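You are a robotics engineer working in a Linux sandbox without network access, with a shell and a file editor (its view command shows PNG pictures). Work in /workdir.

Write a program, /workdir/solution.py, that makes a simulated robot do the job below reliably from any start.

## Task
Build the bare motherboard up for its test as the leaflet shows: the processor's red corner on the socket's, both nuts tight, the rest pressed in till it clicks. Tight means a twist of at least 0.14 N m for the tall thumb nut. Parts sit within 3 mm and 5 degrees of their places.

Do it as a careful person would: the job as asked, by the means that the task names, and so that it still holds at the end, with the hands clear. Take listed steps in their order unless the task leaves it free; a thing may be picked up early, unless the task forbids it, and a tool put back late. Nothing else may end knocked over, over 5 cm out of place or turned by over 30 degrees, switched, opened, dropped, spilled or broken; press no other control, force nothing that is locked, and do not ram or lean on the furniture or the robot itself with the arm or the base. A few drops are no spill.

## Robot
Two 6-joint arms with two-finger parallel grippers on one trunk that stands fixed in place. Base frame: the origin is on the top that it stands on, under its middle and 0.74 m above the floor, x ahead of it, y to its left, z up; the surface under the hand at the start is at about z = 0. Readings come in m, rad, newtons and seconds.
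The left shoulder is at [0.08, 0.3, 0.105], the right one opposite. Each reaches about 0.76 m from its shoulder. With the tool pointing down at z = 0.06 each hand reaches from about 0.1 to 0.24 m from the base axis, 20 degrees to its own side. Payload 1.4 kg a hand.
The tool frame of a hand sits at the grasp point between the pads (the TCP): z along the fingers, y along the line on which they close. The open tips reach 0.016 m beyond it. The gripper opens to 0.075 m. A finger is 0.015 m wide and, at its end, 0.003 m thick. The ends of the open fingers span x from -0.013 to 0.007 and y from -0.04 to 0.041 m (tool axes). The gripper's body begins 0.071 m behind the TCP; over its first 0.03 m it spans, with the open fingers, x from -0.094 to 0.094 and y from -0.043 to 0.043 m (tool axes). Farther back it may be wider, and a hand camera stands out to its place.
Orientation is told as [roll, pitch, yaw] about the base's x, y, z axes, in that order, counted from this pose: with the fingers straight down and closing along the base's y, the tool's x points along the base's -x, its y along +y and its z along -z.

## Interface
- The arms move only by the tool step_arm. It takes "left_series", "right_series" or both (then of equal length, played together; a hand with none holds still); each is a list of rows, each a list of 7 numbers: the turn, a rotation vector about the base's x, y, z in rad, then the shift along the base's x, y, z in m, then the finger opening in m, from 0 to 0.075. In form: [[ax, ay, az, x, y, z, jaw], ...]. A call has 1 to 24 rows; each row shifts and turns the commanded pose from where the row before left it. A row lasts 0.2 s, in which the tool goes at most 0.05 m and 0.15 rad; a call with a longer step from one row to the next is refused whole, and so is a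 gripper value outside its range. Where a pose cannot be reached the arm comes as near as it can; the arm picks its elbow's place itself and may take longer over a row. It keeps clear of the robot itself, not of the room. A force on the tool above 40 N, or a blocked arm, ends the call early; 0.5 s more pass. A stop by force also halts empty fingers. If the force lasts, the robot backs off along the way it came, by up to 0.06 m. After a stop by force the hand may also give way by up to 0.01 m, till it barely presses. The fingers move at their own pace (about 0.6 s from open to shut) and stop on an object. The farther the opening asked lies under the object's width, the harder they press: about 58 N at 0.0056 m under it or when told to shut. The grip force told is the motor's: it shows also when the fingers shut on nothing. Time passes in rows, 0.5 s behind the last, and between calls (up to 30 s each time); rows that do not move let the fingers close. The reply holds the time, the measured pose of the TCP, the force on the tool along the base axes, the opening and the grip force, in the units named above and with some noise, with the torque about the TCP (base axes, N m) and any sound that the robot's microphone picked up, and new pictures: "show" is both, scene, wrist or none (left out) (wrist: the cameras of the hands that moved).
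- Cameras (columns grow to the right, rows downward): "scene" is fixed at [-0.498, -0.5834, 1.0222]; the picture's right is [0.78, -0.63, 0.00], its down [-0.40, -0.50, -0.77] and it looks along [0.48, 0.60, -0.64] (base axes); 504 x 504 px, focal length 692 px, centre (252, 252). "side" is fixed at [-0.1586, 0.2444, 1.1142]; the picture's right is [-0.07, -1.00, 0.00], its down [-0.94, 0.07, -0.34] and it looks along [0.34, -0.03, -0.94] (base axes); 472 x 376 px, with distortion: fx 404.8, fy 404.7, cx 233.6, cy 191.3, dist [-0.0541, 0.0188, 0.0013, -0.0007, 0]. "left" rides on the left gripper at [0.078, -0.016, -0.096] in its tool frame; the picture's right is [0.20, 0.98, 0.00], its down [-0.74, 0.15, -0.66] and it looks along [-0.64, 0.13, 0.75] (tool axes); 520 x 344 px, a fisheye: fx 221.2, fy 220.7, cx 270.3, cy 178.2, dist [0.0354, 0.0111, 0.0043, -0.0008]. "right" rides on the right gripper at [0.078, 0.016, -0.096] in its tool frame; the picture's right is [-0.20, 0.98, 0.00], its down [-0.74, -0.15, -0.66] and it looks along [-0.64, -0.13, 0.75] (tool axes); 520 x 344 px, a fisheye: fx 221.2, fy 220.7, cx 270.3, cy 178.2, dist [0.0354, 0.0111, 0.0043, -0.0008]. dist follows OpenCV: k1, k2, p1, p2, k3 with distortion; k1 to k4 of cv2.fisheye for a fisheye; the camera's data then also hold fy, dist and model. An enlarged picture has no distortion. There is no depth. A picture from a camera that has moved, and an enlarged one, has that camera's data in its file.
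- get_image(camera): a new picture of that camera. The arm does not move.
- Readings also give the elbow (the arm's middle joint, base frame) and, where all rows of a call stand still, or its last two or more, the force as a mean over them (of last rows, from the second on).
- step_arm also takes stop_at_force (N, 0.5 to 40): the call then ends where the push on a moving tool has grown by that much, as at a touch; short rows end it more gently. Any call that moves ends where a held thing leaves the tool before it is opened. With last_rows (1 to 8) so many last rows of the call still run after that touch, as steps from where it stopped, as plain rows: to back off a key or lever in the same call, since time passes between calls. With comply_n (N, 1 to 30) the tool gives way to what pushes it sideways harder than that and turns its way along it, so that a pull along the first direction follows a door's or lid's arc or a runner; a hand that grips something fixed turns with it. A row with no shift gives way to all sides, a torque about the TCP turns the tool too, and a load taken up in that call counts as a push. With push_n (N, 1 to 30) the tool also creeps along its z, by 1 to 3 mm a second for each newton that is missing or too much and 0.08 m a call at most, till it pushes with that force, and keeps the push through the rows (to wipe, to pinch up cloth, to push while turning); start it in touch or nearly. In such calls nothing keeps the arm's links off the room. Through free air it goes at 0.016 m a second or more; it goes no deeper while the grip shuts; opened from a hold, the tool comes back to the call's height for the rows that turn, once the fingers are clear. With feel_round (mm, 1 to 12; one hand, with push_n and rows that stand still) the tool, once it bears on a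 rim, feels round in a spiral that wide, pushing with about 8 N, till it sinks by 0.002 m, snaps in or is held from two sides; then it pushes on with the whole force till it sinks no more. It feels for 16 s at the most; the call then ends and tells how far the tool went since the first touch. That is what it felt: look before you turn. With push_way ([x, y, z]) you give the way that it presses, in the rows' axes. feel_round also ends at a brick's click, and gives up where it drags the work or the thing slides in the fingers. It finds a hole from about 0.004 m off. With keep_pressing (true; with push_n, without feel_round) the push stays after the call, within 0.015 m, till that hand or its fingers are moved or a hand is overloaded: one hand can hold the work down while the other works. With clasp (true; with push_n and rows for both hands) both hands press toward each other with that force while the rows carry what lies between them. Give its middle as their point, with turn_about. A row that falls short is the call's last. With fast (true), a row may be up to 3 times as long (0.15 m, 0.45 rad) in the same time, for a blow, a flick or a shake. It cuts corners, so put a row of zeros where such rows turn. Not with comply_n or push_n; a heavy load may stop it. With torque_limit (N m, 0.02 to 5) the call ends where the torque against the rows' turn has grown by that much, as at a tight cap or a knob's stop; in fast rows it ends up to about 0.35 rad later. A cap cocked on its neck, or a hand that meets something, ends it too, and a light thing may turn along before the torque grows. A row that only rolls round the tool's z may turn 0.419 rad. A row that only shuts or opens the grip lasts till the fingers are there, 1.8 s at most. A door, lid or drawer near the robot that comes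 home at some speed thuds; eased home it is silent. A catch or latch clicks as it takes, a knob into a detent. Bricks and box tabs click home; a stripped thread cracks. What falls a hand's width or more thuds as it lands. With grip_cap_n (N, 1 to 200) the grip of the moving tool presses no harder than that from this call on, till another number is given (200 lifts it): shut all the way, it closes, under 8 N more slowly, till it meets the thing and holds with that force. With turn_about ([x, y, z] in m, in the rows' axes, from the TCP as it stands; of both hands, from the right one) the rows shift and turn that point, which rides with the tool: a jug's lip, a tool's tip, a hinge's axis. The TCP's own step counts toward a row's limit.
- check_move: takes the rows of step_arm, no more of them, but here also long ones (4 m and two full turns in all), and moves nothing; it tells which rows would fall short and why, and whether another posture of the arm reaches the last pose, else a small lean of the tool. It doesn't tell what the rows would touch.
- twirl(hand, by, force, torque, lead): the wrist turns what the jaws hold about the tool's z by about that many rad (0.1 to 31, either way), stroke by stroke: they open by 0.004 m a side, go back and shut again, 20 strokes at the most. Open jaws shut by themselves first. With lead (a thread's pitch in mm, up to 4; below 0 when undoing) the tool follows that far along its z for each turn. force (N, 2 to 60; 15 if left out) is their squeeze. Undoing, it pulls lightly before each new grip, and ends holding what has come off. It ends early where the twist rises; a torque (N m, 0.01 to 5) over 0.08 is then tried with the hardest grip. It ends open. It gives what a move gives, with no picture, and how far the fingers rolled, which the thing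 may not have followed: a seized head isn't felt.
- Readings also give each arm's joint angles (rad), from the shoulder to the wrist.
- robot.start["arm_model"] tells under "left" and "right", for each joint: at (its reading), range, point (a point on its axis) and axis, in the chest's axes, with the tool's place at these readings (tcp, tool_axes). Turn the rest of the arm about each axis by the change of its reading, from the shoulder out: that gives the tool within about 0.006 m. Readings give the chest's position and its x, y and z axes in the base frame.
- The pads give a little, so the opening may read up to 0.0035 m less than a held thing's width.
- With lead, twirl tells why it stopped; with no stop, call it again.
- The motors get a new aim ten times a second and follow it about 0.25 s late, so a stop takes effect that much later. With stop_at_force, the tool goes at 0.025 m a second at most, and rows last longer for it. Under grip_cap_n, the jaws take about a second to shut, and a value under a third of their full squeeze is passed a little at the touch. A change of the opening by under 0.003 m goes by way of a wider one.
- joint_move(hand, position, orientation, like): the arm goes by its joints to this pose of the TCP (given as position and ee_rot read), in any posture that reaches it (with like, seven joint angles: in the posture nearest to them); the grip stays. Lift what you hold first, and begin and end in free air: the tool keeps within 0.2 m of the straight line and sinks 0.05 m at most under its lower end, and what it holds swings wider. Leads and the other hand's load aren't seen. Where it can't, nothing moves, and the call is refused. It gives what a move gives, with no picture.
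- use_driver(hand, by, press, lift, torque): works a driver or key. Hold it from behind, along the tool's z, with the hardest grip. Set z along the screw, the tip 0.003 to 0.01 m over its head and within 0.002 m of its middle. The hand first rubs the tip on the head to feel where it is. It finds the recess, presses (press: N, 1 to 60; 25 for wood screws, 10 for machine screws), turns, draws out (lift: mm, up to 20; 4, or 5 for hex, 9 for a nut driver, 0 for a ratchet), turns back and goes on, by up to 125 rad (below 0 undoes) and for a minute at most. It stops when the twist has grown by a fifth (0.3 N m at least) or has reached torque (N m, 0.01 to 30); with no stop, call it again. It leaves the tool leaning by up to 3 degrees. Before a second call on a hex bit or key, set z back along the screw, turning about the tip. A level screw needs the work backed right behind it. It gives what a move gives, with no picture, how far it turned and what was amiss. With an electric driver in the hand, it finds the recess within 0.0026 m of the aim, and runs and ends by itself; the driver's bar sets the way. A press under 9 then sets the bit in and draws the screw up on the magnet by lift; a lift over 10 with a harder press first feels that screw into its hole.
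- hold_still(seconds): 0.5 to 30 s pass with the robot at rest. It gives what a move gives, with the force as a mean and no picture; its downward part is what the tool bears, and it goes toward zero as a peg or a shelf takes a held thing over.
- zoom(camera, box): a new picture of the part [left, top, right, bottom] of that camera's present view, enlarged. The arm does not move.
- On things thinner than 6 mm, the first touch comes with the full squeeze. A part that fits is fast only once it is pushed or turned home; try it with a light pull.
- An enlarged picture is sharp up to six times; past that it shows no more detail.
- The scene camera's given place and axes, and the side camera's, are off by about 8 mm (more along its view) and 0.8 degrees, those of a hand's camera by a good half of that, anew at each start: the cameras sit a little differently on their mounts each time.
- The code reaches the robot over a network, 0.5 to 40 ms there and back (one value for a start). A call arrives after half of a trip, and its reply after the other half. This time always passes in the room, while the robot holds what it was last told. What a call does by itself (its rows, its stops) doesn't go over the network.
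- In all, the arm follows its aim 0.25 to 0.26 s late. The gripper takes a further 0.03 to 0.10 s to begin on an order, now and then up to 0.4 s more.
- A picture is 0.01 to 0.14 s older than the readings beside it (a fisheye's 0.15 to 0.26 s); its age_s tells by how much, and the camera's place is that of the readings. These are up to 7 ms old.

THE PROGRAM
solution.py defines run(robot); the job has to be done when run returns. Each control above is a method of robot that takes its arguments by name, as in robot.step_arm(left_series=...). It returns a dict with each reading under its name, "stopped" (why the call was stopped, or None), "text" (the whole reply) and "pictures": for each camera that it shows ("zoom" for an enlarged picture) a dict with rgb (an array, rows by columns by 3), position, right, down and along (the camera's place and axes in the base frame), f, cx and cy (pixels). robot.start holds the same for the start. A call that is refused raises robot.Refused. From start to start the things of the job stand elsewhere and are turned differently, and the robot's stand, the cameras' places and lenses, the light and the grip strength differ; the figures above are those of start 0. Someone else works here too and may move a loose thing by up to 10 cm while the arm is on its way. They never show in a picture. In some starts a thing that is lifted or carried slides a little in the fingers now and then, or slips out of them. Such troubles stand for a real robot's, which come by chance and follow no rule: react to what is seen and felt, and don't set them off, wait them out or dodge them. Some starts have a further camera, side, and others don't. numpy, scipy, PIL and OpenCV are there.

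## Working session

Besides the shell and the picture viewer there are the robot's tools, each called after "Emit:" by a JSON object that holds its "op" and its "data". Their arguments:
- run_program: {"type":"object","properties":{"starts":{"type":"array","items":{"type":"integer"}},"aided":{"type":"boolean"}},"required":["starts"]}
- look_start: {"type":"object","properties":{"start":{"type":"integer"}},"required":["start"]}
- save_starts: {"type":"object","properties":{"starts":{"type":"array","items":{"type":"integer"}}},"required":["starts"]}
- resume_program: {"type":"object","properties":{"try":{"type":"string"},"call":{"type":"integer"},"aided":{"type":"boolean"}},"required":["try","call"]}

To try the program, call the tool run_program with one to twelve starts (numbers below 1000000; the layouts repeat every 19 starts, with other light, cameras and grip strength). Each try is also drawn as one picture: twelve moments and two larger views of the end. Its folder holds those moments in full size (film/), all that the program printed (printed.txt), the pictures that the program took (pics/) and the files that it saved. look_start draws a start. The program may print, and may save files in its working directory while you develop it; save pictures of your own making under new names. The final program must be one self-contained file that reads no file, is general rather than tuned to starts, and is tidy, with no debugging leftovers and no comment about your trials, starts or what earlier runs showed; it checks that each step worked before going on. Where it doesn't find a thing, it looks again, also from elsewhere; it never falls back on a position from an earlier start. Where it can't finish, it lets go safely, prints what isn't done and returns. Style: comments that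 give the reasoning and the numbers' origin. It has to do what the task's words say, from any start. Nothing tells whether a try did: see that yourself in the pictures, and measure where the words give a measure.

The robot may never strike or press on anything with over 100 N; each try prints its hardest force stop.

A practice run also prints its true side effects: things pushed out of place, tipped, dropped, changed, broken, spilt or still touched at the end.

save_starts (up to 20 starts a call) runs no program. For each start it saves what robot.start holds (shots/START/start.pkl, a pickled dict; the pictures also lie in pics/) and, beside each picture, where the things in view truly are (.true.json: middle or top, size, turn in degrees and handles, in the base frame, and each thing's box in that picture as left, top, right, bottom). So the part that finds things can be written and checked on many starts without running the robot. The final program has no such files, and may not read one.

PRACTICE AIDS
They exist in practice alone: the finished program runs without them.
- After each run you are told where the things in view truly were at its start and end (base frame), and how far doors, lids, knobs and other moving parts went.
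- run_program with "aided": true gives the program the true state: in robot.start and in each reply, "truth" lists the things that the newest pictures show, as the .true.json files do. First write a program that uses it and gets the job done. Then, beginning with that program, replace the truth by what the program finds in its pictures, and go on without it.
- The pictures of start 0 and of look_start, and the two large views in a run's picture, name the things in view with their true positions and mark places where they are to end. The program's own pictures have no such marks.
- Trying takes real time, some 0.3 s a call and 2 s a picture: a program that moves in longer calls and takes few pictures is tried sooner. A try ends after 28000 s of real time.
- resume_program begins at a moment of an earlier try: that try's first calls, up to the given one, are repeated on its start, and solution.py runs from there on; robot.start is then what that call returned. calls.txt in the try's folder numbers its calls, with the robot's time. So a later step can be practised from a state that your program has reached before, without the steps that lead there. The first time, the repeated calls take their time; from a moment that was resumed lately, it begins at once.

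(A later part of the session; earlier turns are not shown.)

Emit:
{"op": "run_program", "data": {"starts": [9,6,13,17], "aided": true}}

```text
start 9: the program crashed; ended at 126 s after 101 calls; force stops 0; side effects: none; picture: runs/008_start9/film.png
truly, at the start (base frame, m): test processor middle [0.215, 0.097, 0.027], turned -90.0 degrees; socket frame middle [0.283, 0.007, 0.023], turned -90.0 degrees; heat sink cooler middle [0.36, 0.007, 0.028], turned -90.0 degrees; tall thumb nut middle [0.18, 0.177, 0.031], turned 50.0 degrees; tall thumb nut middle [0.188, 0.028, 0.031], turned -28.0 degrees; clip-on fan middle [0.191, -0.044, 0.02], turned -175.0 degrees; silver memory stick middle [0.469, 0.03, 0.031], turned -90.0 degrees; silver memory stick middle [0.427, 0.03, 0.031], turned -90.0 degrees; graphics card middle [0.17, 0.553, 0.014], turned 0.0 degrees; network card middle [0.147, 0.44, 0.005], turned -98.0 degrees; square heat sink middle [0.196, 0.308, 0.021], turned -168.0 degrees; long heat sink middle [0.308, 0.639, 0.017], turned 94.0 degrees; boot stick middle [0.445, 0.447, 0.035], turned -90.0 degrees; buzzer middle [0.141, 0.33, 0.012], turned -18.0 degrees; start button plug middle [0.492, 0.47, 0.025], turned 90.0 degrees; test stand motherboard middle [0.33, 0.275, 0.034], turned -90.0 degrees
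truly, at the end (base frame, m): test processor middle [0.215, 0.097, 0.027], turned -90.0 degrees; socket frame middle [0.283, 0.007, 0.023], turned -90.0 degrees; heat sink cooler middle [0.36, 0.007, 0.028], turned -90.0 degrees; tall thumb nut middle [0.18, 0.177, 0.031], turned 50.0 degrees; tall thumb nut middle [0.188, 0.028, 0.031], turned -28.0 degrees; clip-on fan middle [0.191, -0.044, 0.02], turned -175.0 degrees; silver memory stick middle [0.469, 0.03, 0.031], turned -90.0 degrees; silver memory stick middle [0.427, 0.03, 0.031], turned -90.0 degrees; graphics card middle [0.17, 0.553, 0.014], turned 0.0 degrees; network card middle [0.147, 0.44, 0.005], turned -98.0 degrees; square heat sink middle [0.196, 0.308, 0.021], turned -168.0 degrees; long heat sink middle [0.308, 0.639, 0.017], turned 94.0 degrees; boot stick middle [0.445, 0.447, 0.035], turned -90.0 degrees; buzzer middle [0.141, 0.33, 0.012], turned -18.0 degrees; start button plug middle [0.492, 0.47, 0.025], turned 90.0 degrees; blue staff t-shirt middle [0.327, -0.215, 0.044], its own corners (two of the hem, then the upper outer ends) [[0.233, -0.223, 0.003], [0.337, -0.197, 0.002], [0.246, -0.344, 0.012], [0.258, -0.156, 0.001]], the middle of its top edge [0.437, -0.247, 0.005], 12% lying open
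Traceback (most recent call last):
  File "/workdir/dev/exp1.py", line 77, in run
    b=begin(robot,st); b.st=st; T=[t for t in truth(st) if t['name'] in NAMES]; todo=[]
  File "/workdir/dev/exp1.py", line 15, in begin
    b.calibrate(a); c=a.calibration
    ~~~~~~~~~~~^^^
  File "/workdir/src/k_bench.py", line 76, in calibrate
    arm.travel(q)
    ~~~~~~~~~~^^^
  File "/workdir/src/j_arm.py", line 134, in travel
    self.follow(self.route(goal))
                ~~~~~~~~~~^^^^^^
  File "/workdir/src/j_arm.py", line 130, in route
    raise Trouble('the %s arm finds no free way' % self.side)
j_arm.Trouble: the right arm finds no free way

start 6: the program crashed; ended at 302 s after 236 calls; force stops 0; side effects: none; picture: runs/008_start6/film.png
truly, at the start (base frame, m): test processor middle [0.215, -0.103, 0.027], turned -90.0 degrees; socket frame middle [0.283, -0.193, 0.023], turned -90.0 degrees; heat sink cooler middle [0.36, -0.193, 0.028], turned -90.0 degrees; tall thumb nut middle [0.36, -0.27, 0.019], turned 69.0 degrees; tall thumb nut middle [0.283, 0.233, 0.031], turned 134.0 degrees; clip-on fan middle [0.2, -0.237, 0.02], turned -14.0 degrees; silver memory stick middle [0.469, -0.17, 0.031], turned -90.0 degrees; silver memory stick middle [0.427, -0.17, 0.031], turned -90.0 degrees; graphics card middle [0.396, 0.445, 0.018], turned 90.0 degrees; network card middle [0.167, 0.117, 0.014], turned 20.0 degrees; square heat sink middle [0.19, 0.294, 0.021], turned 144.0 degrees; long heat sink middle [0.475, 0.181, 0.023], turned 74.0 degrees; boot stick middle [0.445, 0.247, 0.035], turned -90.0 degrees; buzzer middle [0.313, 0.448, 0.012], turned -179.0 degrees; start button plug middle [0.186, 0.025, 0.025], turned 12.0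 degrees; blue staff t-shirt middle [0.327, -0.415, 0.044], its own corners (two of the hem, then the upper outer ends) [[0.233, -0.423, 0.003], [0.337, -0.397, 0.002], [0.246, -0.544, 0.012], [0.258, -0.356, 0.001]], the middle of its top edge [0.437, -0.447, 0.005], 12% lying open
truly, at the end (base frame, m): test processor middle [0.216, -0.105, 0.028], turned -89.0 degrees; socket frame middle [0.283, -0.193, 0.023], turned -90.0 degrees; heat sink cooler middle [0.36, -0.193, 0.028], turned -90.0 degrees; tall thumb nut middle [0.36, -0.27, 0.019], turned 69.0 degrees; tall thumb nut middle [0.283, 0.233, 0.031], turned 134.0 degrees; clip-on fan middle [0.2, -0.237, 0.02], turned -14.0 degrees; silver memory stick middle [0.469, -0.17, 0.031], turned -90.0 degrees; silver memory stick middle [0.427, -0.17, 0.031], turned -90.0 degrees; graphics card middle [0.396, 0.445, 0.018], turned 90.0 degrees; network card middle [0.167, 0.117, 0.013], turned 20.0 degrees; square heat sink middle [0.262, 0.161, 0.041], turned 90.0 degrees; long heat sink middle [0.385, 0.035, 0.045], turned -90.0 degrees; boot stick middle [0.445, 0.247, 0.035], turned -90.0 degrees; buzzer middle [0.313, 0.448, 0.012], turned -179.0 degrees; start button plug middle [0.186, 0.025, 0.025], turned 12.0 degrees; test stand motherboard middle [0.33, 0.075, 0.034], turned -90.0 degrees
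Traceback (most recent call last):
  File "/workdir/dev/exp1.py", line 85, in run
    try: do(b,th,t,seat)
         ~~^^^^^^^^^^^^^
  File "/workdir/dev/exp1.py", line 43, in do
    inspect(b,th,t)
    ~~~~~~~^^^^^^^^
  File "/workdir/dev/exp1.py", line 31, in inspect
    b.other(a).travel(Arm.RESTING)
    ~~~~~~~~~~~~~~~~~^^^^^^^^^^^^^
  File "/workdir/src/j_arm.py", line 134, in travel
    self.follow(self.route(goal))
                ~~~~~~~~~~^^^^^^
  File "/workdir/src/j_arm.py", line 130, in route
    raise Trouble('the %s arm finds no free way' % self.side)
j_arm.Trouble: the left arm finds no free way

During handling of the above exception, another exception occurred:

Traceback (most recent call last):
  File "/workdir/dev/exp1.py", line 91, in run
    if a.tool[2,3]<.13: a.glide(backed(a.tool,.02))
                        ~~~~~~~^^^^^^^^^^^^^^^^^^^^
  File "/workdir/src/j_arm.py", line 150, in glide
    self.slide(self.linkage.tool(self.posture(tool)), pace)
                                 ~~~~~~~~~~~~^^^^^^
  File "/workdir/src/j_arm.py", line 145, in posture
    raise Trouble('out of the %s arm\'s reach' % self.side)
j_arm.Trouble: out of the left arm's reach

start 13: the program ran to its end; ended at 889 s after 681 calls; force stops 0; side effects: none; picture: runs/008_start13/film.png
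truly, at the start (base frame, m): test processor middle [0.215, -0.203, 0.027], turned -90.0 degrees; socket frame middle [0.283, -0.293, 0.023], turned -90.0 degrees; heat sink cooler middle [0.36, -0.293, 0.028], turned -90.0 degrees; tall thumb nut middle [0.156, -0.047, 0.019], turned 88.0 degrees; tall thumb nut middle [0.506, -0.319, 0.019], turned 174.0 degrees; clip-on fan middle [0.146, -0.342, 0.008], turned -172.0 degrees; silver memory stick middle [0.469, -0.27, 0.031], turned -90.0 degrees; silver memory stick middle [0.427, -0.27, 0.031], turned -90.0 degrees; graphics card middle [0.459, 0.341, 0.018], turned 90.0 degrees; network card middle [0.355, 0.233, 0.018], turned 37.0 degrees; square heat sink middle [0.161, 0.268, 0.015], turned 177.0 degrees; long heat sink middle [0.143, 0.097, 0.011], turned -20.0 degrees; boot stick middle [0.445, 0.147, 0.035], turned -90.0 degrees; buzzer middle [0.207, 0.309, 0.024], turned -127.0 degrees; start button plug middle [0.269, 0.136, 0.025], turned -153.0 degrees; blue staff t-shirt middle [0.327, -0.515, 0.044], its own corners (two of the hem, then the upper outer ends) [[0.233, -0.523, 0.003], [0.337, -0.497, 0.002], [0.246, -0.644, 0.012], [0.258, -0.456, 0.001]], the middle of its top edge [0.437, -0.547, 0.005], 12% lying open
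truly, at the end (base frame, m): test processor middle [0.336, -0.065, 0.038], turned -90.0 degrees; socket frame middle [0.334, -0.218, 0.022], turned -93.0 degrees; heat sink cooler middle [0.353, -0.296, 0.033], turned -91.0 degrees; tall thumb nut middle [0.336, -0.021, 0.069], turned -55.0 degrees; tall thumb nut middle [0.506, -0.319, 0.019], turned 174.0 degrees; clip-on fan middle [0.146, -0.342, 0.008], turned -172.0 degrees; silver memory stick middle [0.278, -0.065, 0.05], turned -90.0 degrees; silver memory stick middle [0.255, -0.065, 0.05], turned -90.0 degrees; graphics card middle [0.357, 0.037, 0.068], turned -90.0 degrees; network card middle [0.355, 0.233, 0.018], turned 37.0 degrees; square heat sink middle [0.262, 0.061, 0.041], turned 90.0 degrees; long heat sink middle [0.385, -0.065, 0.044], turned 90.0 degrees; boot stick middle [0.308, 0.01, 0.054], turned -90.0 degrees; buzzer middle [0.252, 0.025, 0.044], turned 90.0 degrees; start button plug middle [0.312, 0.076, 0.045], turned 87.0 degrees; blue staff t-shirt middle [0.327, -0.515, 0.044], its own corners (two of the hem, then the upper outer ends) [[0.233, -0.523, 0.003], [0.337, -0.497, 0.002], [0.246, -0.644, 0.012], [0.258, -0.456, 0.001]], the middle of its top edge [0.437, -0.547, 0.005], 12% lying open

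start 17: the program ran to its end; ended at 826 s after 630 calls; force stops 0; side effects: none; picture: runs/008_start17/film.png
truly, at the start (base frame, m): test processor middle [0.215, -0.053, 0.027], turned -90.0 degrees; socket frame middle [0.283, -0.143, 0.023], turned -90.0 degrees; heat sink cooler middle [0.36, -0.143, 0.028], turned -90.0 degrees; tall thumb nut middle [0.122, -0.07, 0.019], turned -123.0 degrees; tall thumb nut middle [0.453, -0.028, 0.031], turned -162.0 degrees; clip-on fan middle [0.149, -0.166, 0.014], turned -104.0 degrees; silver memory stick middle [0.469, -0.12, 0.031], turned -90.0 degrees; silver memory stick middle [0.427, -0.12, 0.031], turned -90.0 degrees; graphics card middle [0.254, 0.459, 0.022], turned 92.0 degrees; network card middle [0.424, 0.487, 0.01], turned -72.0 degrees; square heat sink middle [0.279, 0.327, 0.021], turned 25.0 degrees; long heat sink middle [0.137, 0.293, 0.011], turned 77.0 degrees; boot stick middle [0.445, 0.297, 0.035], turned -90.0 degrees; buzzer middle [0.181, 0.036, 0.024], turned -98.0 degrees; start button plug middle [0.42, 0.32, 0.025], turned -76.0 degrees; blue staff t-shirt middle [0.327, -0.365, 0.042], its own corners (two of the hem, then the upper outer ends) [[0.233, -0.373, 0.003], [0.337, -0.347, 0.002], [0.248, -0.496, 0.012], [0.258, -0.306, 0.001]], the middle of its top edge [0.437, -0.397, 0.005], 12% lying open
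truly, at the end (base frame, m): test processor middle [0.217, -0.052, 0.028], turned -86.0 degrees; socket frame middle [0.283, -0.143, 0.023], turned -90.0 degrees; heat sink cooler middle [0.352, -0.148, 0.032], turned -91.0 degrees; tall thumb nut middle [0.335, 0.108, 0.043], turned 6.0 degrees; tall thumb nut middle [0.453, -0.028, 0.031], turned -162.0 degrees; clip-on fan middle [0.336, 0.069, 0.049], turned -87.0 degrees; silver memory stick middle [0.278, 0.085, 0.05], turned -90.0 degrees; silver memory stick middle [0.43, -0.12, 0.031], turned -90.0 degrees; graphics card middle [0.359, -0.063, 0.029], turned 66.0 degrees; network card middle [0.424, 0.488, 0.01], turned -71.0 degrees; square heat sink middle [0.262, 0.211, 0.041], turned 90.0 degrees; long heat sink middle [0.385, 0.085, 0.044], turned 90.0 degrees; boot stick middle [0.308, 0.16, 0.054], turned -89.0 degrees; buzzer middle [0.252, 0.175, 0.044], turned -90.0 degrees; start button plug middle [0.312, 0.226, 0.045], turned 89.0 degrees; blue staff t-shirt middle [0.327, -0.365, 0.042], its own corners (two of the hem, then the upper outer ends) [[0.233, -0.373, 0.003], [0.337, -0.347, 0.002], [0.248, -0.496, 0.012], [0.258, -0.306, 0.001]], the middle of its top edge [0.437, -0.397, 0.005], 12% lying open
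```

```bash
cd /workdir; cut -c1-330 runs/008_start13/log.txt | grep -v -e survey -e ' after ' -e ' board ' -e ' 3N ' -e ' inspect ' -e ' shut ' | sed -E 's/ t[0-9]+ c[0-9]+//; s/ +/ /g; s/ op [0-9.]+//; s/array//'
```

```text
#9 fingers right True [ 0.8 2.1 1.5 0. -2. 4.6]
#16 fingers left True [ 2.9 -2.5 2.3 0.2 1.1 0.9]
#40 cal 8 [1. 0.9 0.5 0.3 0.2 0.2]
#101 cal 8 [1. 1.1 0.5 0.2 0.3 0.1]
#132 plan 1.25 [('pick', 'right', 186), ('seat', 'right', 186)]
#136 take long heat sink 0.85 [ 1.3 -5. 5.2 -2.4 -1.8 1. ] v23
#148 hold long heat sink [0.81, 0.81] [ 3.5 -5.8 0.2 -1.9 -0.2 0.6] v24
#152 hold long heat sink [0.84, 0.71] [-2.2 1.5 0.2 0.1 0. -0. ] v25
#158 hover [ 0.4 -1.3 1.7 0.6 0.1 4.6] F [-5.2, -3.1, -2.4]
#159 down [ 1.4 -2.2 4.4 0.9 0.7 0.6] F [-0.1, 0.9, 0.1]
#160 > step_arm {} heard: snap
#161 wiggle [ 3.6 4.6 3.9 -0.4 0.9 -1.1] F [-2.9, -2.2, 0.9]
#162 push8 [ 7.5 2.6 4.1 -0.2 1.7 -1.7] F [0.2, 0.9, 8.0]
#163 push14 [ 7.6 5.6 4.4 -0.5 1.8 -3. ] F [-0.9, -0.4, 13.2]
#164 push20 [ 7.7 7.6 4.8 -0.6 2. -4.2] F [0.4, -0.2, 19.7]
#165 push26 [ 3.9 12.4 3.7 -1.9 1.3 -6.4] F [1.1, 0.6, 24.3]
#166 push32 [ -2.7 21.4 4.1 -2.6 0.9 -10.6] F [0.2, 0.5, 28.7]
#167 push37 [ -3.6 23.2 1.6 -2.9 1. -12.1] F [0.6, 0.6, 32.5]
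#172 seated? 0.84 [-2.2 4.2 2.2 -0.2 -0. 1.2] [(([ 55., -40., 33.]), 90.0, 0)] v26
#179 plan 6.36 [('pick', 'left', 57), ('hand', 'right', 125), ('seat', 'right', 125)]
#182 take square heat sink 0.92 [-2.4 10. -0.4 -0.8 -0.2 -1.2] v29
#190 hold square heat sink [0.96, 0.96] [-14.3 4.4 -11.7 -0.2 0.1 -0.6] v30
#193 hold square heat sink [0.96, 0.96] [-2.5 -0.5 -1.4 -0. 0. -0. ] v31
#196 take square heat sink 0.81 [ 8.5 -24.1 5.4 1. -1.3 1.4] v32
#208 hold square heat sink [0.84, 0.84] [ 2.1 0.7 -0.4 -1.5 -0. -1.3] v33
#213 hold square heat sink [0.85, 0.85] [-0.8 -1. 1.2 -0. 0. 0. ] v34
#220 hover [ 1.5 -1.1 0.3 0.3 0. 5.7] F [1.7, 2.1, 0.3]
#221 down [ 1.7 2.7 -1.9 -0.6 0.1 2.1] F [1.2, -0.7, 0.4]
#222 > step_arm {} heard: snap
#223 wiggle [ 1.6 3.1 2.4 -0.6 -0.4 0.2] F [0.1, 2.1, 3.8]
#224 push8 [-1.2 4.1 2.1 -0.8 -0.8 -0.6] F [-0.4, 1.2, 7.7]
#225 push14 [-5.8 8.3 1.5 -1.4 -1.2 -1.7] F [-0.5, 1.5, 13.0]
#226 push20 [-7.7 10.4 3.4 -2.3 -2.2 -2.8] F [-1.4, -0.5, 18.7]
#227 push26 [-18.2 13.6 2.6 -3.7 -3.8 -5.5] F [0.4, 0.1, 25.4]
#228 push32 [-25.7 21. 5. -4.7 -4.8 -10.4] F [0.7, 3.1, 28.6]
#229 push37 [-27.6 21. 5. -5.1 -5. -11.5] F [-0.6, 3.2, 33.4]
#234 seated? 0.88 [ 2.7 -2.4 3.3 -1.8 0.4 1.4] [(([-68. , 86. , 32.5]), 90.0, 0)] v35
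#240 plan 4.61 [('pick', 'right', 3), ('seat', 'right', 3)]
#243 take processor 0.83 [-2.6 0.2 2. 0.2 -0.2 0.6] v38
#251 hold processor [0.74, 0.71] [-1.6 -4.7 0.8 0.7 -0.1 0.4] v39
#255 hold processor [0.78, 0.78] [12.4 22.1 10.3 -0.3 0. 0.1] v40
#258 hover [ 0.6 2.8 0.6 0.2 -0.1 4.9] F [-0.5, 0.0, 1.3]
#259 down [ 2.6 0.8 0.6 0.5 0.3 -0.2] F [0.7, 1.8, 2.3]
#261 wiggle [-1.5 -4.2 -1.8 1.1 -0.5 -0.3] F [4.7, 4.1, 3.5]
#266 seated? 0.88 [ 4.2 -15. -5.2 0.5 -0.3 -1.4] [(([ 6., -40., 35.]), -90.0, 0)] v41
#272 plan 1.54 [('pick', 'right', 185), ('seat', 'right', 185)]
#275 take socket frame 0.91 [-2.5 -1.8 -0.6 0.6 -0.7 0.1] v44
#284 hold socket frame [0.86, 0.86] [ 1.3 -1.6 1.7 0.3 0. 0. ] v45
#285 > step_arm {} stopped in row 9 (right hand): the held thing left the tool; the commanded pose is now the measured one
#285 TROUBLE stopped in row 9 (right hand): the held thing left the tool; the commanded pose is now the measured one
#297 plan 1.93 [('pick', 'right', 96), ('seat', 'right', 96)]
#301 take cooler 0.59 [-10. 3.3 1.4 1.3 -0. 0.4] v48
#311 hold cooler [0.75, 0.65] [ 3.6 -18.3 3. -1.1 0.1 0.6] v49
#311 TROUBLE the right arm finds no free way
#323 plan 1.63 [('pick', 'right', 132), ('seat', 'right', 132)]
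#326 take thumb nut 0.87 [-2.9 -4.9 -2.6 -0.7 0.2 0. ] v52
#335 hold thumb nut [0.86, 0.87] [ 1.6 0.3 -0.2 0.9 -0. -0.3] v53
#339 hold thumb nut [0.8, 0.84] [ 3.3 0.3 10.9 -0.1 -0. 0.1] v54
#349 hover [-1.8 -1.5 3.3 0. 0.1 13.1] F [1.5, 0.2, -0.3]
#350 down [-1. -1.9 3.8 -0.1 -0.1 3.6] F [1.6, 1.0, 3.2]
#352 wiggle [-5.1 2.7 3.2 -0.4 -0.7 3.9] F [0.6, 1.7, 1.8]
#354 > twirl {'hand': 'right', 'by': 25, 'force': 20, 'torque': 0.2, 'lead': 0.7} fingers rolled: 1.955 | strokes: 4
#354 twirl [ 253.7 568.9 -2357.8 1.6 11.3 11.5] F [-0.3, -0.1, 0.2]
#357 seated? 0.79 [ 7.5 2.8 0.2 -0.1 -0.7 3.1] [(([ 6. , 4. , 50.5]), -55.0, 0), (array([ 176. , -294. , 0.5]), 174.0, 0)] v55
#363 TROUBLE no grip takes it to its seat
#375 TROUBLE no grip takes it to its seat
#387 plan 1.07 [('pick', 'right', 179), ('seat', 'right', 179)]
#390 take memory stick 0.77 [ 0.1 6.2 5.9 0. -0.5 1.3] v62
#404 hold memory stick [0.83, 0.83] [ 0.5 5.7 -0.1 0.5 0.6 -0.4] v63
#408 hold memory stick [0.82, 0.82] [-5.7 -9.3 2.5 -0. 0.2 0.1] v64
#412 hover [ 1.8 3.2 -1.7 0.3 0.4 9.6] F [1.0, 1.2, 0.9]
#413 > step_arm {} heard: snap
#413 down [ 1.8 4. -2.5 -0.4 -0.2 3.2] F [1.2, 3.2, 5.1]
#415 wiggle [-5.7 12.9 -5.9 -1.2 -0.5 3.2] F [-1.0, -0.2, 2.0]
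#416 push8 [-2.8 12. -3.4 -1.1 0.1 2.5] F [0.9, 1.1, 6.7]
#417 push14 [-2.7 14.8 -4.9 -1.6 0.2 1.7] F [-1.2, -0.7, 12.1]
#418 push20 [-4.5 16.9 -4.1 -1.4 0.4 0.7] F [-1.3, -0.6, 18.5]
#419 push26 [-7.3 21.8 -4.8 -1.9 0.6 0.1] F [-1.4, -1.0, 23.1]
#420 push32 [-18.9 26.9 -5.8 -3.1 -1.7 -4.5] F [-0.4, 2.1, 28.0]
#421 push37 [-18. 24.9 -5.4 -3.3 -1.8 -5.6] F [0.4, 2.3, 33.6]
#426 seated? 0.82 [ 2.3 4.1 -5.3 -0.5 -0.2 3.3] [(([-52., -40., 33.]), -90.0, 0), (array([ 96., -245., 14.]), -90.0, 7)] v65
#432 plan 1.05 [('pick', 'right', 179), ('seat', 'right', 179)]
#436 take memory stick 0.79 [-3.4 3.1 -3.9 0.2 -0.8 1.2] v68
#444 hold memory stick [0.79, 0.79] [-28.1 24.5 2.5 0.9 1.2 -0.2] v69
#448 hold memory stick [0.77, 0.78] [ 13.5 -22.5 1. -0.6 -0.4 -0.9] v70
#452 hover [-2.4 5.6 -5.2 0. 0.4 9.5] F [-0.9, 1.7, -1.5]
#453 > step_arm {} heard: snap
#453 down [ 3.6 5.5 -4.3 -0.9 0.3 2. ] F [-0.3, 0.6, 0.6]
#455 wiggle [-2.1 11.6 -2.4 -1.6 0.4 1.9] F [0.1, 2.3, 3.4]
#456 push8 [-1.9 17.5 -3.5 -2.2 0.9 1.3] F [-1.9, -1.4, 6.5]
#457 push14 [-1.8 18.5 -3.5 -2.1 1. 0.6] F [0.0, 0.9, 13.2]
#458 push20 [ 0.1 18.5 -2.6 -2.6 0.9 -0.2] F [0.1, 0.8, 19.4]
#459 push26 [-3.7 20.4 -3.2 -3.5 -0.4 -2.1] F [-0.2, 1.0, 24.2]
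#460 push32 [-11.2 27.5 -3. -4.2 -1. -5.6] F [1.3, 2.6, 30.2]
#461 push37 [-11.1 29.5 -2.9 -4.5 -0.8 -6.2] F [-0.3, 2.7, 35.1]
#466 seated? 0.81 [12. 5.1 -0.6 -2. 0.4 3.2] [(([-52., -40., 33.]), -90.0, 0), (array([-75., -40., 33.]), -90.0, 0)] v71
#473 plan 1.31 [('pick', 'left', 226), ('seat', 'left', 226)]
#476 take boot stick 0.94 [ 3.6 -4.8 2.7 -0.1 -0.1 0.5] v74
#484 hold boot stick [0.73, 0.75] [-38.6 -60.6 -46.1 0. 0.4 -1.6] v75
#488 hold boot stick [0.79, 0.78] [29.1 17. 42.4 0.3 -0.5 0.1] v76
#496 hover [-0.9 4.7 4.3 0.2 0.4 8.4] F [0.0, -1.0, -3.0]
#497 down [-0.8 4.7 3.6 0.1 0.3 5.1] F [1.6, -2.9, 3.1]
#499 wiggle [13.2 4.1 4.7 -0.1 0.2 4.8] F [-1.9, 2.6, 3.0]
#500 push8 [15.3 4.8 5.9 -0.2 0.7 3.8] F [0.9, -1.2, 7.9]
#501 > step_arm {} heard: snap
#501 push14 [21. 11. 5.3 -1. 1. -0.1] F [0.0, 1.5, 12.5]
#502 push20 [15.8 8.7 3.8 -1.5 1. -1. ] F [-0.5, 0.5, 20.0]
#503 push26 [21.4 13.9 4.5 -3.1 2.9 -3.8] F [0.2, 0.2, 24.5]
#504 push32 [28.5 23.8 4.4 -4.3 3.4 -7.4] F [-0.6, 1.3, 29.3]
#505 push37 [26.9 26.9 3.9 -5. 3.1 -7.9] F [0.6, -1.1, 36.2]
#510 seated? 0.94 [ 6.7 5. 1.1 -0.5 0.7 1.5] [(([-22., 35., 32.]), -90.0, 2)] v77
#516 plan 1.13 [('pick', 'left', 75), ('seat', 'left', 75)]
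#519 take start button 0.95 [-2. -2.1 3.7 0.3 -0.3 -0.4] v80
#528 hold start button [0.85, 0.85] [ 18.9 2.7 -25.1 -0.9 -0.4 -0.2] v81
#532 hold start button [0.84, 0.84] [-10.3 -5. -35.5 -0.2 0.3 0.1] v82
#546 hover [-2.4 1.5 -0.4 -0.4 -0. 9.1] F [-2.2, 2.2, 0.1]
#547 down [-8.6 -0.4 1.7 -0.1 -1.2 5.3] F [-0.5, 0.0, 3.4]
#549 wiggle [ 6.6 6. 1.3 -1. -2.5 5.5] F [3.8, -2.2, 4.6]
#550 push8 [ 6.1 9. 2.3 -1.2 -2.6 3.7] F [0.1, 0.7, 6.3]
#551 > step_arm {} heard: snap
#551 push14 [ 9.1 15.4 0.4 -1.6 -2.6 -1.1] F [0.7, 0.5, 11.0]
#552 push20 [ 5.9 14. 0.2 -1.8 -2.7 -2. ] F [0.8, -0.6, 20.0]
#553 push26 [ 8.5 17.6 1.6 -3.7 -1.3 -3.9] F [1.0, -0.3, 25.3]
#554 push32 [12.5 23.8 2. -4.5 -1.3 -7. ] F [1.6, -1.6, 30.6]
#555 push37 [11.2 28. 1.4 -5.1 -1.4 -7.9] F [-0.3, 0.1, 33.8]
#560 seated? 0.95 [ 18.7 6.9 -56.7 -1.4 -0.8 0.4] [(([-18., 101., 32.]), 87.0, 1)] v83
#566 plan 1.55 [('pick', 'left', 330), ('seat', 'left', 330)]
#569 take buzzer 0.95 [-2.3 -3.7 2.3 0.7 0.2 -1.3] v86
#579 hold buzzer [0.94, 0.94] [14.6 -3.2 -5.3 -0.2 -0.2 -0.3] v87
#584 hold buzzer [0.92, 0.92] [-4.3 0.4 -0.1 0.1 0.1 -0.1] v88
#594 hover [-0.5 -2.1 0. 0.1 -0. 9.7] F [1.2, -1.0, 0.3]
#595 down [-8. -6. 1.2 0.5 0.1 1.3] F [-0.3, -0.5, 0.4]
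#596 > step_arm {} heard: snap
#597 wiggle [16.4 2.7 4.1 -0.4 -0.4 0.1] F [3.4, -2.2, 5.2]
#598 push8 [16.9 7.5 1.7 -1. -0.2 -0.6] F [0.7, 0.4, 7.5]
#599 push14 [16.9 7.5 2. -1.5 0.3 -1.4] F [1.1, 0.2, 13.3]
#600 push20 [19. 8.2 0.8 -2.2 0.8 -1.8] F [1.0, -0.4, 18.7]
#601 push26 [30.4 19.5 1. -4.3 3.2 -5.2] F [1.1, 0.0, 23.2]
#602 push32 [34.9 22.9 3.2 -5.4 4.2 -7.3] F [1.3, -0.5, 29.8]
#603 push37 [36.4 27.5 2.7 -6.2 4.4 -7.7] F [1.4, -0.4, 33.7]
#608 seated? 0.93 [ -2.2 4.4 -12.3 -0.2 0.8 0.6] [(([-78., 50., 32.]), 90.0, 0)] v89
#614 plan 5.79 [('pick', 'left', 213), ('hand', 'right', 24), ('seat', 'right', 24)]
#617 take graphics card 0.91 [-3.2 -9.4 0.1 0.6 1.4 -0.9] v92
#625 hold graphics card [0.87, 0.87] [ 5.8 -0.1 3.9 -0.2 -0.4 -0.6] v93
#628 hold graphics card [0.87, 0.87] [-0.9 -0.1 0.7 -0. -0. -0. ] v94
#631 take graphics card 0.85 [ 7.2 -6.8 -1.6 -1.8 0.5 1.2] v95
#644 hold graphics card [0.81, 0.81] [ 7.2 -1.9 2.8 0.9 -0.3 0.3] v96
#649 hold graphics card [0.85, 0.85] [-4.1 -2.1 -0.6 -0. 0.3 0.1] v97
#655 hover [ 0. 1.4 -1.8 0.6 0.1 11.2] F [1.6, 2.6, -0.7]
#656 down [10.4 -3. -0.2 -0.3 0.6 6.8] F [0.9, 2.9, 2.4]
#658 wiggle [ 5.1 6.2 -0.9 -0.9 0.7 5.4] F [-3.8, -4.7, -0.2]
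#659 push8 [ 1.2 6.3 -1.2 -0.9 0.6 3.6] F [-0.4, 0.4, 7.5]
#660 > step_arm {} heard: snap
#660 push14 [-2.4 10.5 0.3 -1.3 0.1 -1.3] F [-0.6, 2.6, 12.6]
#661 push20 [-0.6 9.4 0.2 -2.2 -0.6 -3.3] F [0.3, 3.1, 20.6]
#662 push26 [-8. 14.7 1.1 -3.6 -2.3 -5.8] F [-0.8, 0.8, 26.1]
#663 push32 [-14.6 20.9 2.2 -4.6 -3.1 -11.2] F [-1.9, -0.8, 27.9]
#664 > step_arm {} stops so far: 1 | stopped in row 4 (right hand): the arm was blocked; the commanded pose is now the measured one
#664 TROUBLE stopped in row 4 (right hand): the arm was blocked; the commanded pose is now the measured one
#665 > step_arm {} stops so far: 1
#666 > step_arm {} stops so far: 1
#667 > step_arm {} stops so far: 1
#668 > step_arm {} stops so far: 1
#669 > step_arm {} stops so far: 1
#670 > step_arm {} stops so far: 1
#671 > step_arm {} stops so far: 1
#672 > hold_still {'seconds': 0.5} stops so far: 1
#674 > step_arm {} stops so far: 1
#675 > hold_still {'seconds': 0.5} stops so far: 1
#676 TROUBLE no grip takes it to its seat
#677 > step_arm {} stops so far: 1
#678 > step_arm {} stops so far: 1
#679 > step_arm {} stops so far: 1
#680 > step_arm {} stops so far: 1
#681 > step_arm {} stops so far: 1
```

```bash
cd /workdir && ls -la . src dev runs && wc -l src/*.py dev/*.py
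```

```text
.:
total 44
drwxr-xr-x  9 agent agent 4096 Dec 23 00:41 .
drwxr-xr-x 22 root  root  4096 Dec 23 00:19 ..
drwx------  3 agent agent 4096 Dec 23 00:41 .config
drwxr-xr-x  3 agent agent 4096 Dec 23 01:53 dev
drwxr-xr-x  2 agent agent 4096 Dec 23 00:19 pics
drwxr-xr-x 34 agent agent 4096 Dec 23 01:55 runs
drwxr-xr-x 22 agent agent 4096 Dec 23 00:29 shots
-rw-r--r--  1 agent agent   67 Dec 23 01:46 solution.py
drwxr-xr-x  3 agent agent 4096 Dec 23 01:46 src
drwxr-xr-x  3 agent agent 4096 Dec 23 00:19 start0

dev:
total 696
drwxr-xr-x 3 agent agent   4096 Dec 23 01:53 .
drwxr-xr-x 9 agent agent   4096 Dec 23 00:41 ..
drwxr-xr-x 2 agent agent   4096 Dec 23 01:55 __pycache__
-rw-r--r-- 1 agent agent 195193 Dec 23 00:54 board0.pkl
-rw-r--r-- 1 agent agent 211848 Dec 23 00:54 board1.pkl
-rw-r--r-- 1 agent agent   1932 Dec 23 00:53 cal_board.py
-rw-r--r-- 1 agent agent   2504 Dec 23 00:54 cal_board2.py
-rw-r--r-- 1 agent agent   2555 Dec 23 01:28 cal_finger.py
-rw-r--r-- 1 agent agent   5715 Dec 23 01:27 cal_parts.py
-rw-r--r-- 1 agent agent   1148 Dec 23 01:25 cal_station.py
-rw-r--r-- 1 agent agent   5985 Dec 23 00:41 collect.py
-rw-r--r-- 1 agent agent   4838 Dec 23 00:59 collect2.py
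-rw-r--r-- 1 agent agent   2140 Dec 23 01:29 collect3.py
-rw-r--r-- 1 agent agent    496 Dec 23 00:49 data.py
-rw-r--r-- 1 agent agent   5573 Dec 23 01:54 exp1.py
-rw-r--r-- 1 agent agent   5381 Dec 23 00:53 fit0.py
-rw-r--r-- 1 agent agent   1525 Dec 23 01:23 hand1.py
-rw-r--r-- 1 agent agent   1017 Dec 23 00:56 intr.py
-rw-r--r-- 1 agent agent    475 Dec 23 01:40 js.py
-rw-r--r-- 1 agent agent  32576 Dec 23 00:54 kin.pkl
-rw-r--r-- 1 agent agent   2632 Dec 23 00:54 kinfit.py
-rw-r--r-- 1 agent agent   2916 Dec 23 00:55 kinfit2.py
-rw-r--r-- 1 agent agent   1647 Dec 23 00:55 kinx.pkl
-rw-r--r-- 1 agent agent    562 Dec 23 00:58 matz.py
-rw-r--r-- 1 agent agent    570 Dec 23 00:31 mont.py
-rw-r--r-- 1 agent agent    508 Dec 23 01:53 mv.py
-rw-r--r-- 1 agent agent   3914 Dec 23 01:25 pcal.py
-rw-r--r-- 1 agent agent  64722 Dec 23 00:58 poses004.pkl
-rw-r--r-- 1 agent agent   1461 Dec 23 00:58 poses004.py
-rw-r--r-- 1 agent agent  13722 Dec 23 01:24 poses005.pkl
-rw-r--r-- 1 agent agent   1584 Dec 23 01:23 poses005.py
-rw-r--r-- 1 agent agent   3683 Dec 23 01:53 rec.py
-rw-r--r-- 1 agent agent   1358 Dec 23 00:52 rect1.py
-rw-r--r-- 1 agent agent    907 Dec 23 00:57 rect2.py
-rw-r--r-- 1 agent agent    780 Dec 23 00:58 rect3.py
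-rw-r--r-- 1 agent agent    684 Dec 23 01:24 rect4.py
-rw-r--r-- 1 agent agent  19241 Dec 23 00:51 sfm.pkl
-rw-r--r-- 1 agent agent   3970 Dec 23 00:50 sfm.py
-rw-r--r-- 1 agent agent   1299 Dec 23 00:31 show_truth.py
-rw-r--r-- 1 agent agent    510 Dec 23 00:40 t_kin.py
-rw-r--r-- 1 agent agent    763 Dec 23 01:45 tposes.py
-rw-r--r-- 1 agent agent    207 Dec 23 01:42 v1.py

runs:
total 136
drwxr-xr-x 34 agent agent 4096 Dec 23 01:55 .
drwxr-xr-x  9 agent agent 4096 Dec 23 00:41 ..
drwxr-xr-x  4 agent agent 4096 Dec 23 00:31 002_start0
drwxr-xr-x  4 agent agent 4096 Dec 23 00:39 003_start0
drwxr-xr-x  4 agent agent 4096 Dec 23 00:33 003_start1
drwxr-xr-x  4 agent agent 4096 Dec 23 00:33 003_start2
drwxr-xr-x  4 agent agent 4096 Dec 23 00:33 003_start3
drwxr-xr-x  4 agent agent 4096 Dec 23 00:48 004_start0
drwxr-xr-x  4 agent agent 4096 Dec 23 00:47 004_start1
drwxr-xr-x  4 agent agent 4096 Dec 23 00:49 004_start12
drwxr-xr-x  4 agent agent 4096 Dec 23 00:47 004_start16
drwxr-xr-x  4 agent agent 4096 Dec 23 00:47 004_start2
drwxr-xr-x  4 agent agent 4096 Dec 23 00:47 004_start3
drwxr-xr-x  4 agent agent 4096 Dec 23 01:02 005_start11
drwxr-xr-x  4 agent agent 4096 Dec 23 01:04 005_start13
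drwxr-xr-x  4 agent agent 4096 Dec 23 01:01 005_start26
drwxr-xr-x  4 agent agent 4096 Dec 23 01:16 005_start4
drwxr-xr-x  4 agent agent 4096 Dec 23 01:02 005_start7
drwxr-xr-x  4 agent agent 4096 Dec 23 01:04 005_start9
drwxr-xr-x  4 agent agent 4096 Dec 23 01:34 006_start14
drwxr-xr-x  4 agent agent 4096 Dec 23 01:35 006_start15
drwxr-xr-x  4 agent agent 4096 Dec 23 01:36 006_start23
drwxr-xr-x  4 agent agent 4096 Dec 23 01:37 006_start26
drwxr-xr-x  4 agent agent 4096 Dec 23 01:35 006_start33
drwxr-xr-x  4 agent agent 4096 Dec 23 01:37 006_start4
drwxr-xr-x  4 agent agent 4096 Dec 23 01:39 006_start42
drwxr-xr-x  4 agent agent 4096 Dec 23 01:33 006_start7
drwxr-xr-x  4 agent agent 4096 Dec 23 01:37 006_start80
drwxr-xr-x  5 agent agent 4096 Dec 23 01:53 007_start11
drwxr-xr-x  5 agent agent 4096 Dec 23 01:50 007_start9
drwxr-xr-x  5 agent agent 4096 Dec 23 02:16 008_start13
drwxr-xr-x  5 agent agent 4096 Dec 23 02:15 008_start17
drwxr-xr-x  5 agent agent 4096 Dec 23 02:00 008_start6
drwxr-xr-x  5 agent agent 4096 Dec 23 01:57 008_start9

src:
total 104
drwxr-xr-x 3 agent agent  4096 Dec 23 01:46 .
drwxr-xr-x 9 agent agent  4096 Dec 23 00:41 ..
drwxr-xr-x 2 agent agent  4096 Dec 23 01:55 __pycache__
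-rw-r--r-- 1 agent agent  3681 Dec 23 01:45 a_geometry.py
-rw-r--r-- 1 agent agent  4319 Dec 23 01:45 b_kinematics.py
-rw-r--r-- 1 agent agent  9462 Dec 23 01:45 c_shapes.py
-rw-r--r-- 1 agent agent  4030 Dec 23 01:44 d_station.py
-rw-r--r-- 1 agent agent  3069 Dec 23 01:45 e_hand.py
-rw-r--r-- 1 agent agent  9346 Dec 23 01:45 f_parts.py
-rw-r--r-- 1 agent agent  4693 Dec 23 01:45 g_calibration.py
-rw-r--r-- 1 agent agent  6968 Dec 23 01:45 h_edges.py
-rw-r--r-- 1 agent agent 13875 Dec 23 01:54 j_arm.py
-rw-r--r-- 1 agent agent  3573 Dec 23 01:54 k_bench.py
-rw-r--r-- 1 agent agent  7993 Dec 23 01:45 l_plan.py
-rw-r--r-- 1 agent agent  3953 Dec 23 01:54 m_handle.py
   118 src/a_geometry.py
    83 src/b_kinematics.py
   185 src/c_shapes.py
    71 src/d_station.py
    63 src/e_hand.py
   156 src/f_parts.py
    93 src/g_calibration.py
   129 src/h_edges.py
   257 src/j_arm.py
    82 src/k_bench.py
   158 src/l_plan.py
    85 src/m_handle.py
    23 dev/cal_board.py
    35 dev/cal_board2.py
    41 dev/cal_finger.py
    53 dev/cal_parts.py
    15 dev/cal_station.py
    96 dev/collect.py
    74 dev/collect2.py
    36 dev/collect3.py
     9 dev/data.py
    91 dev/exp1.py
    80 dev/fit0.py
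    22 dev/hand1.py
    12 dev/intr.py
    12 dev/js.py
    41 dev/kinfit.py
    44 dev/kinfit2.py
    10 dev/matz.py
    12 dev/mont.py
    10 dev/mv.py
    65 dev/pcal.py
    20 dev/poses004.py
    24 dev/poses005.py
    63 dev/rec.py
    26 dev/rect1.py
    14 dev/rect2.py
    10 dev/rect3.py
     7 dev/rect4.py
    60 dev/sfm.py
    24 dev/show_truth.py
    10 dev/t_kin.py
    11 dev/tposes.py
     5 dev/v1.py
  2535 total
```

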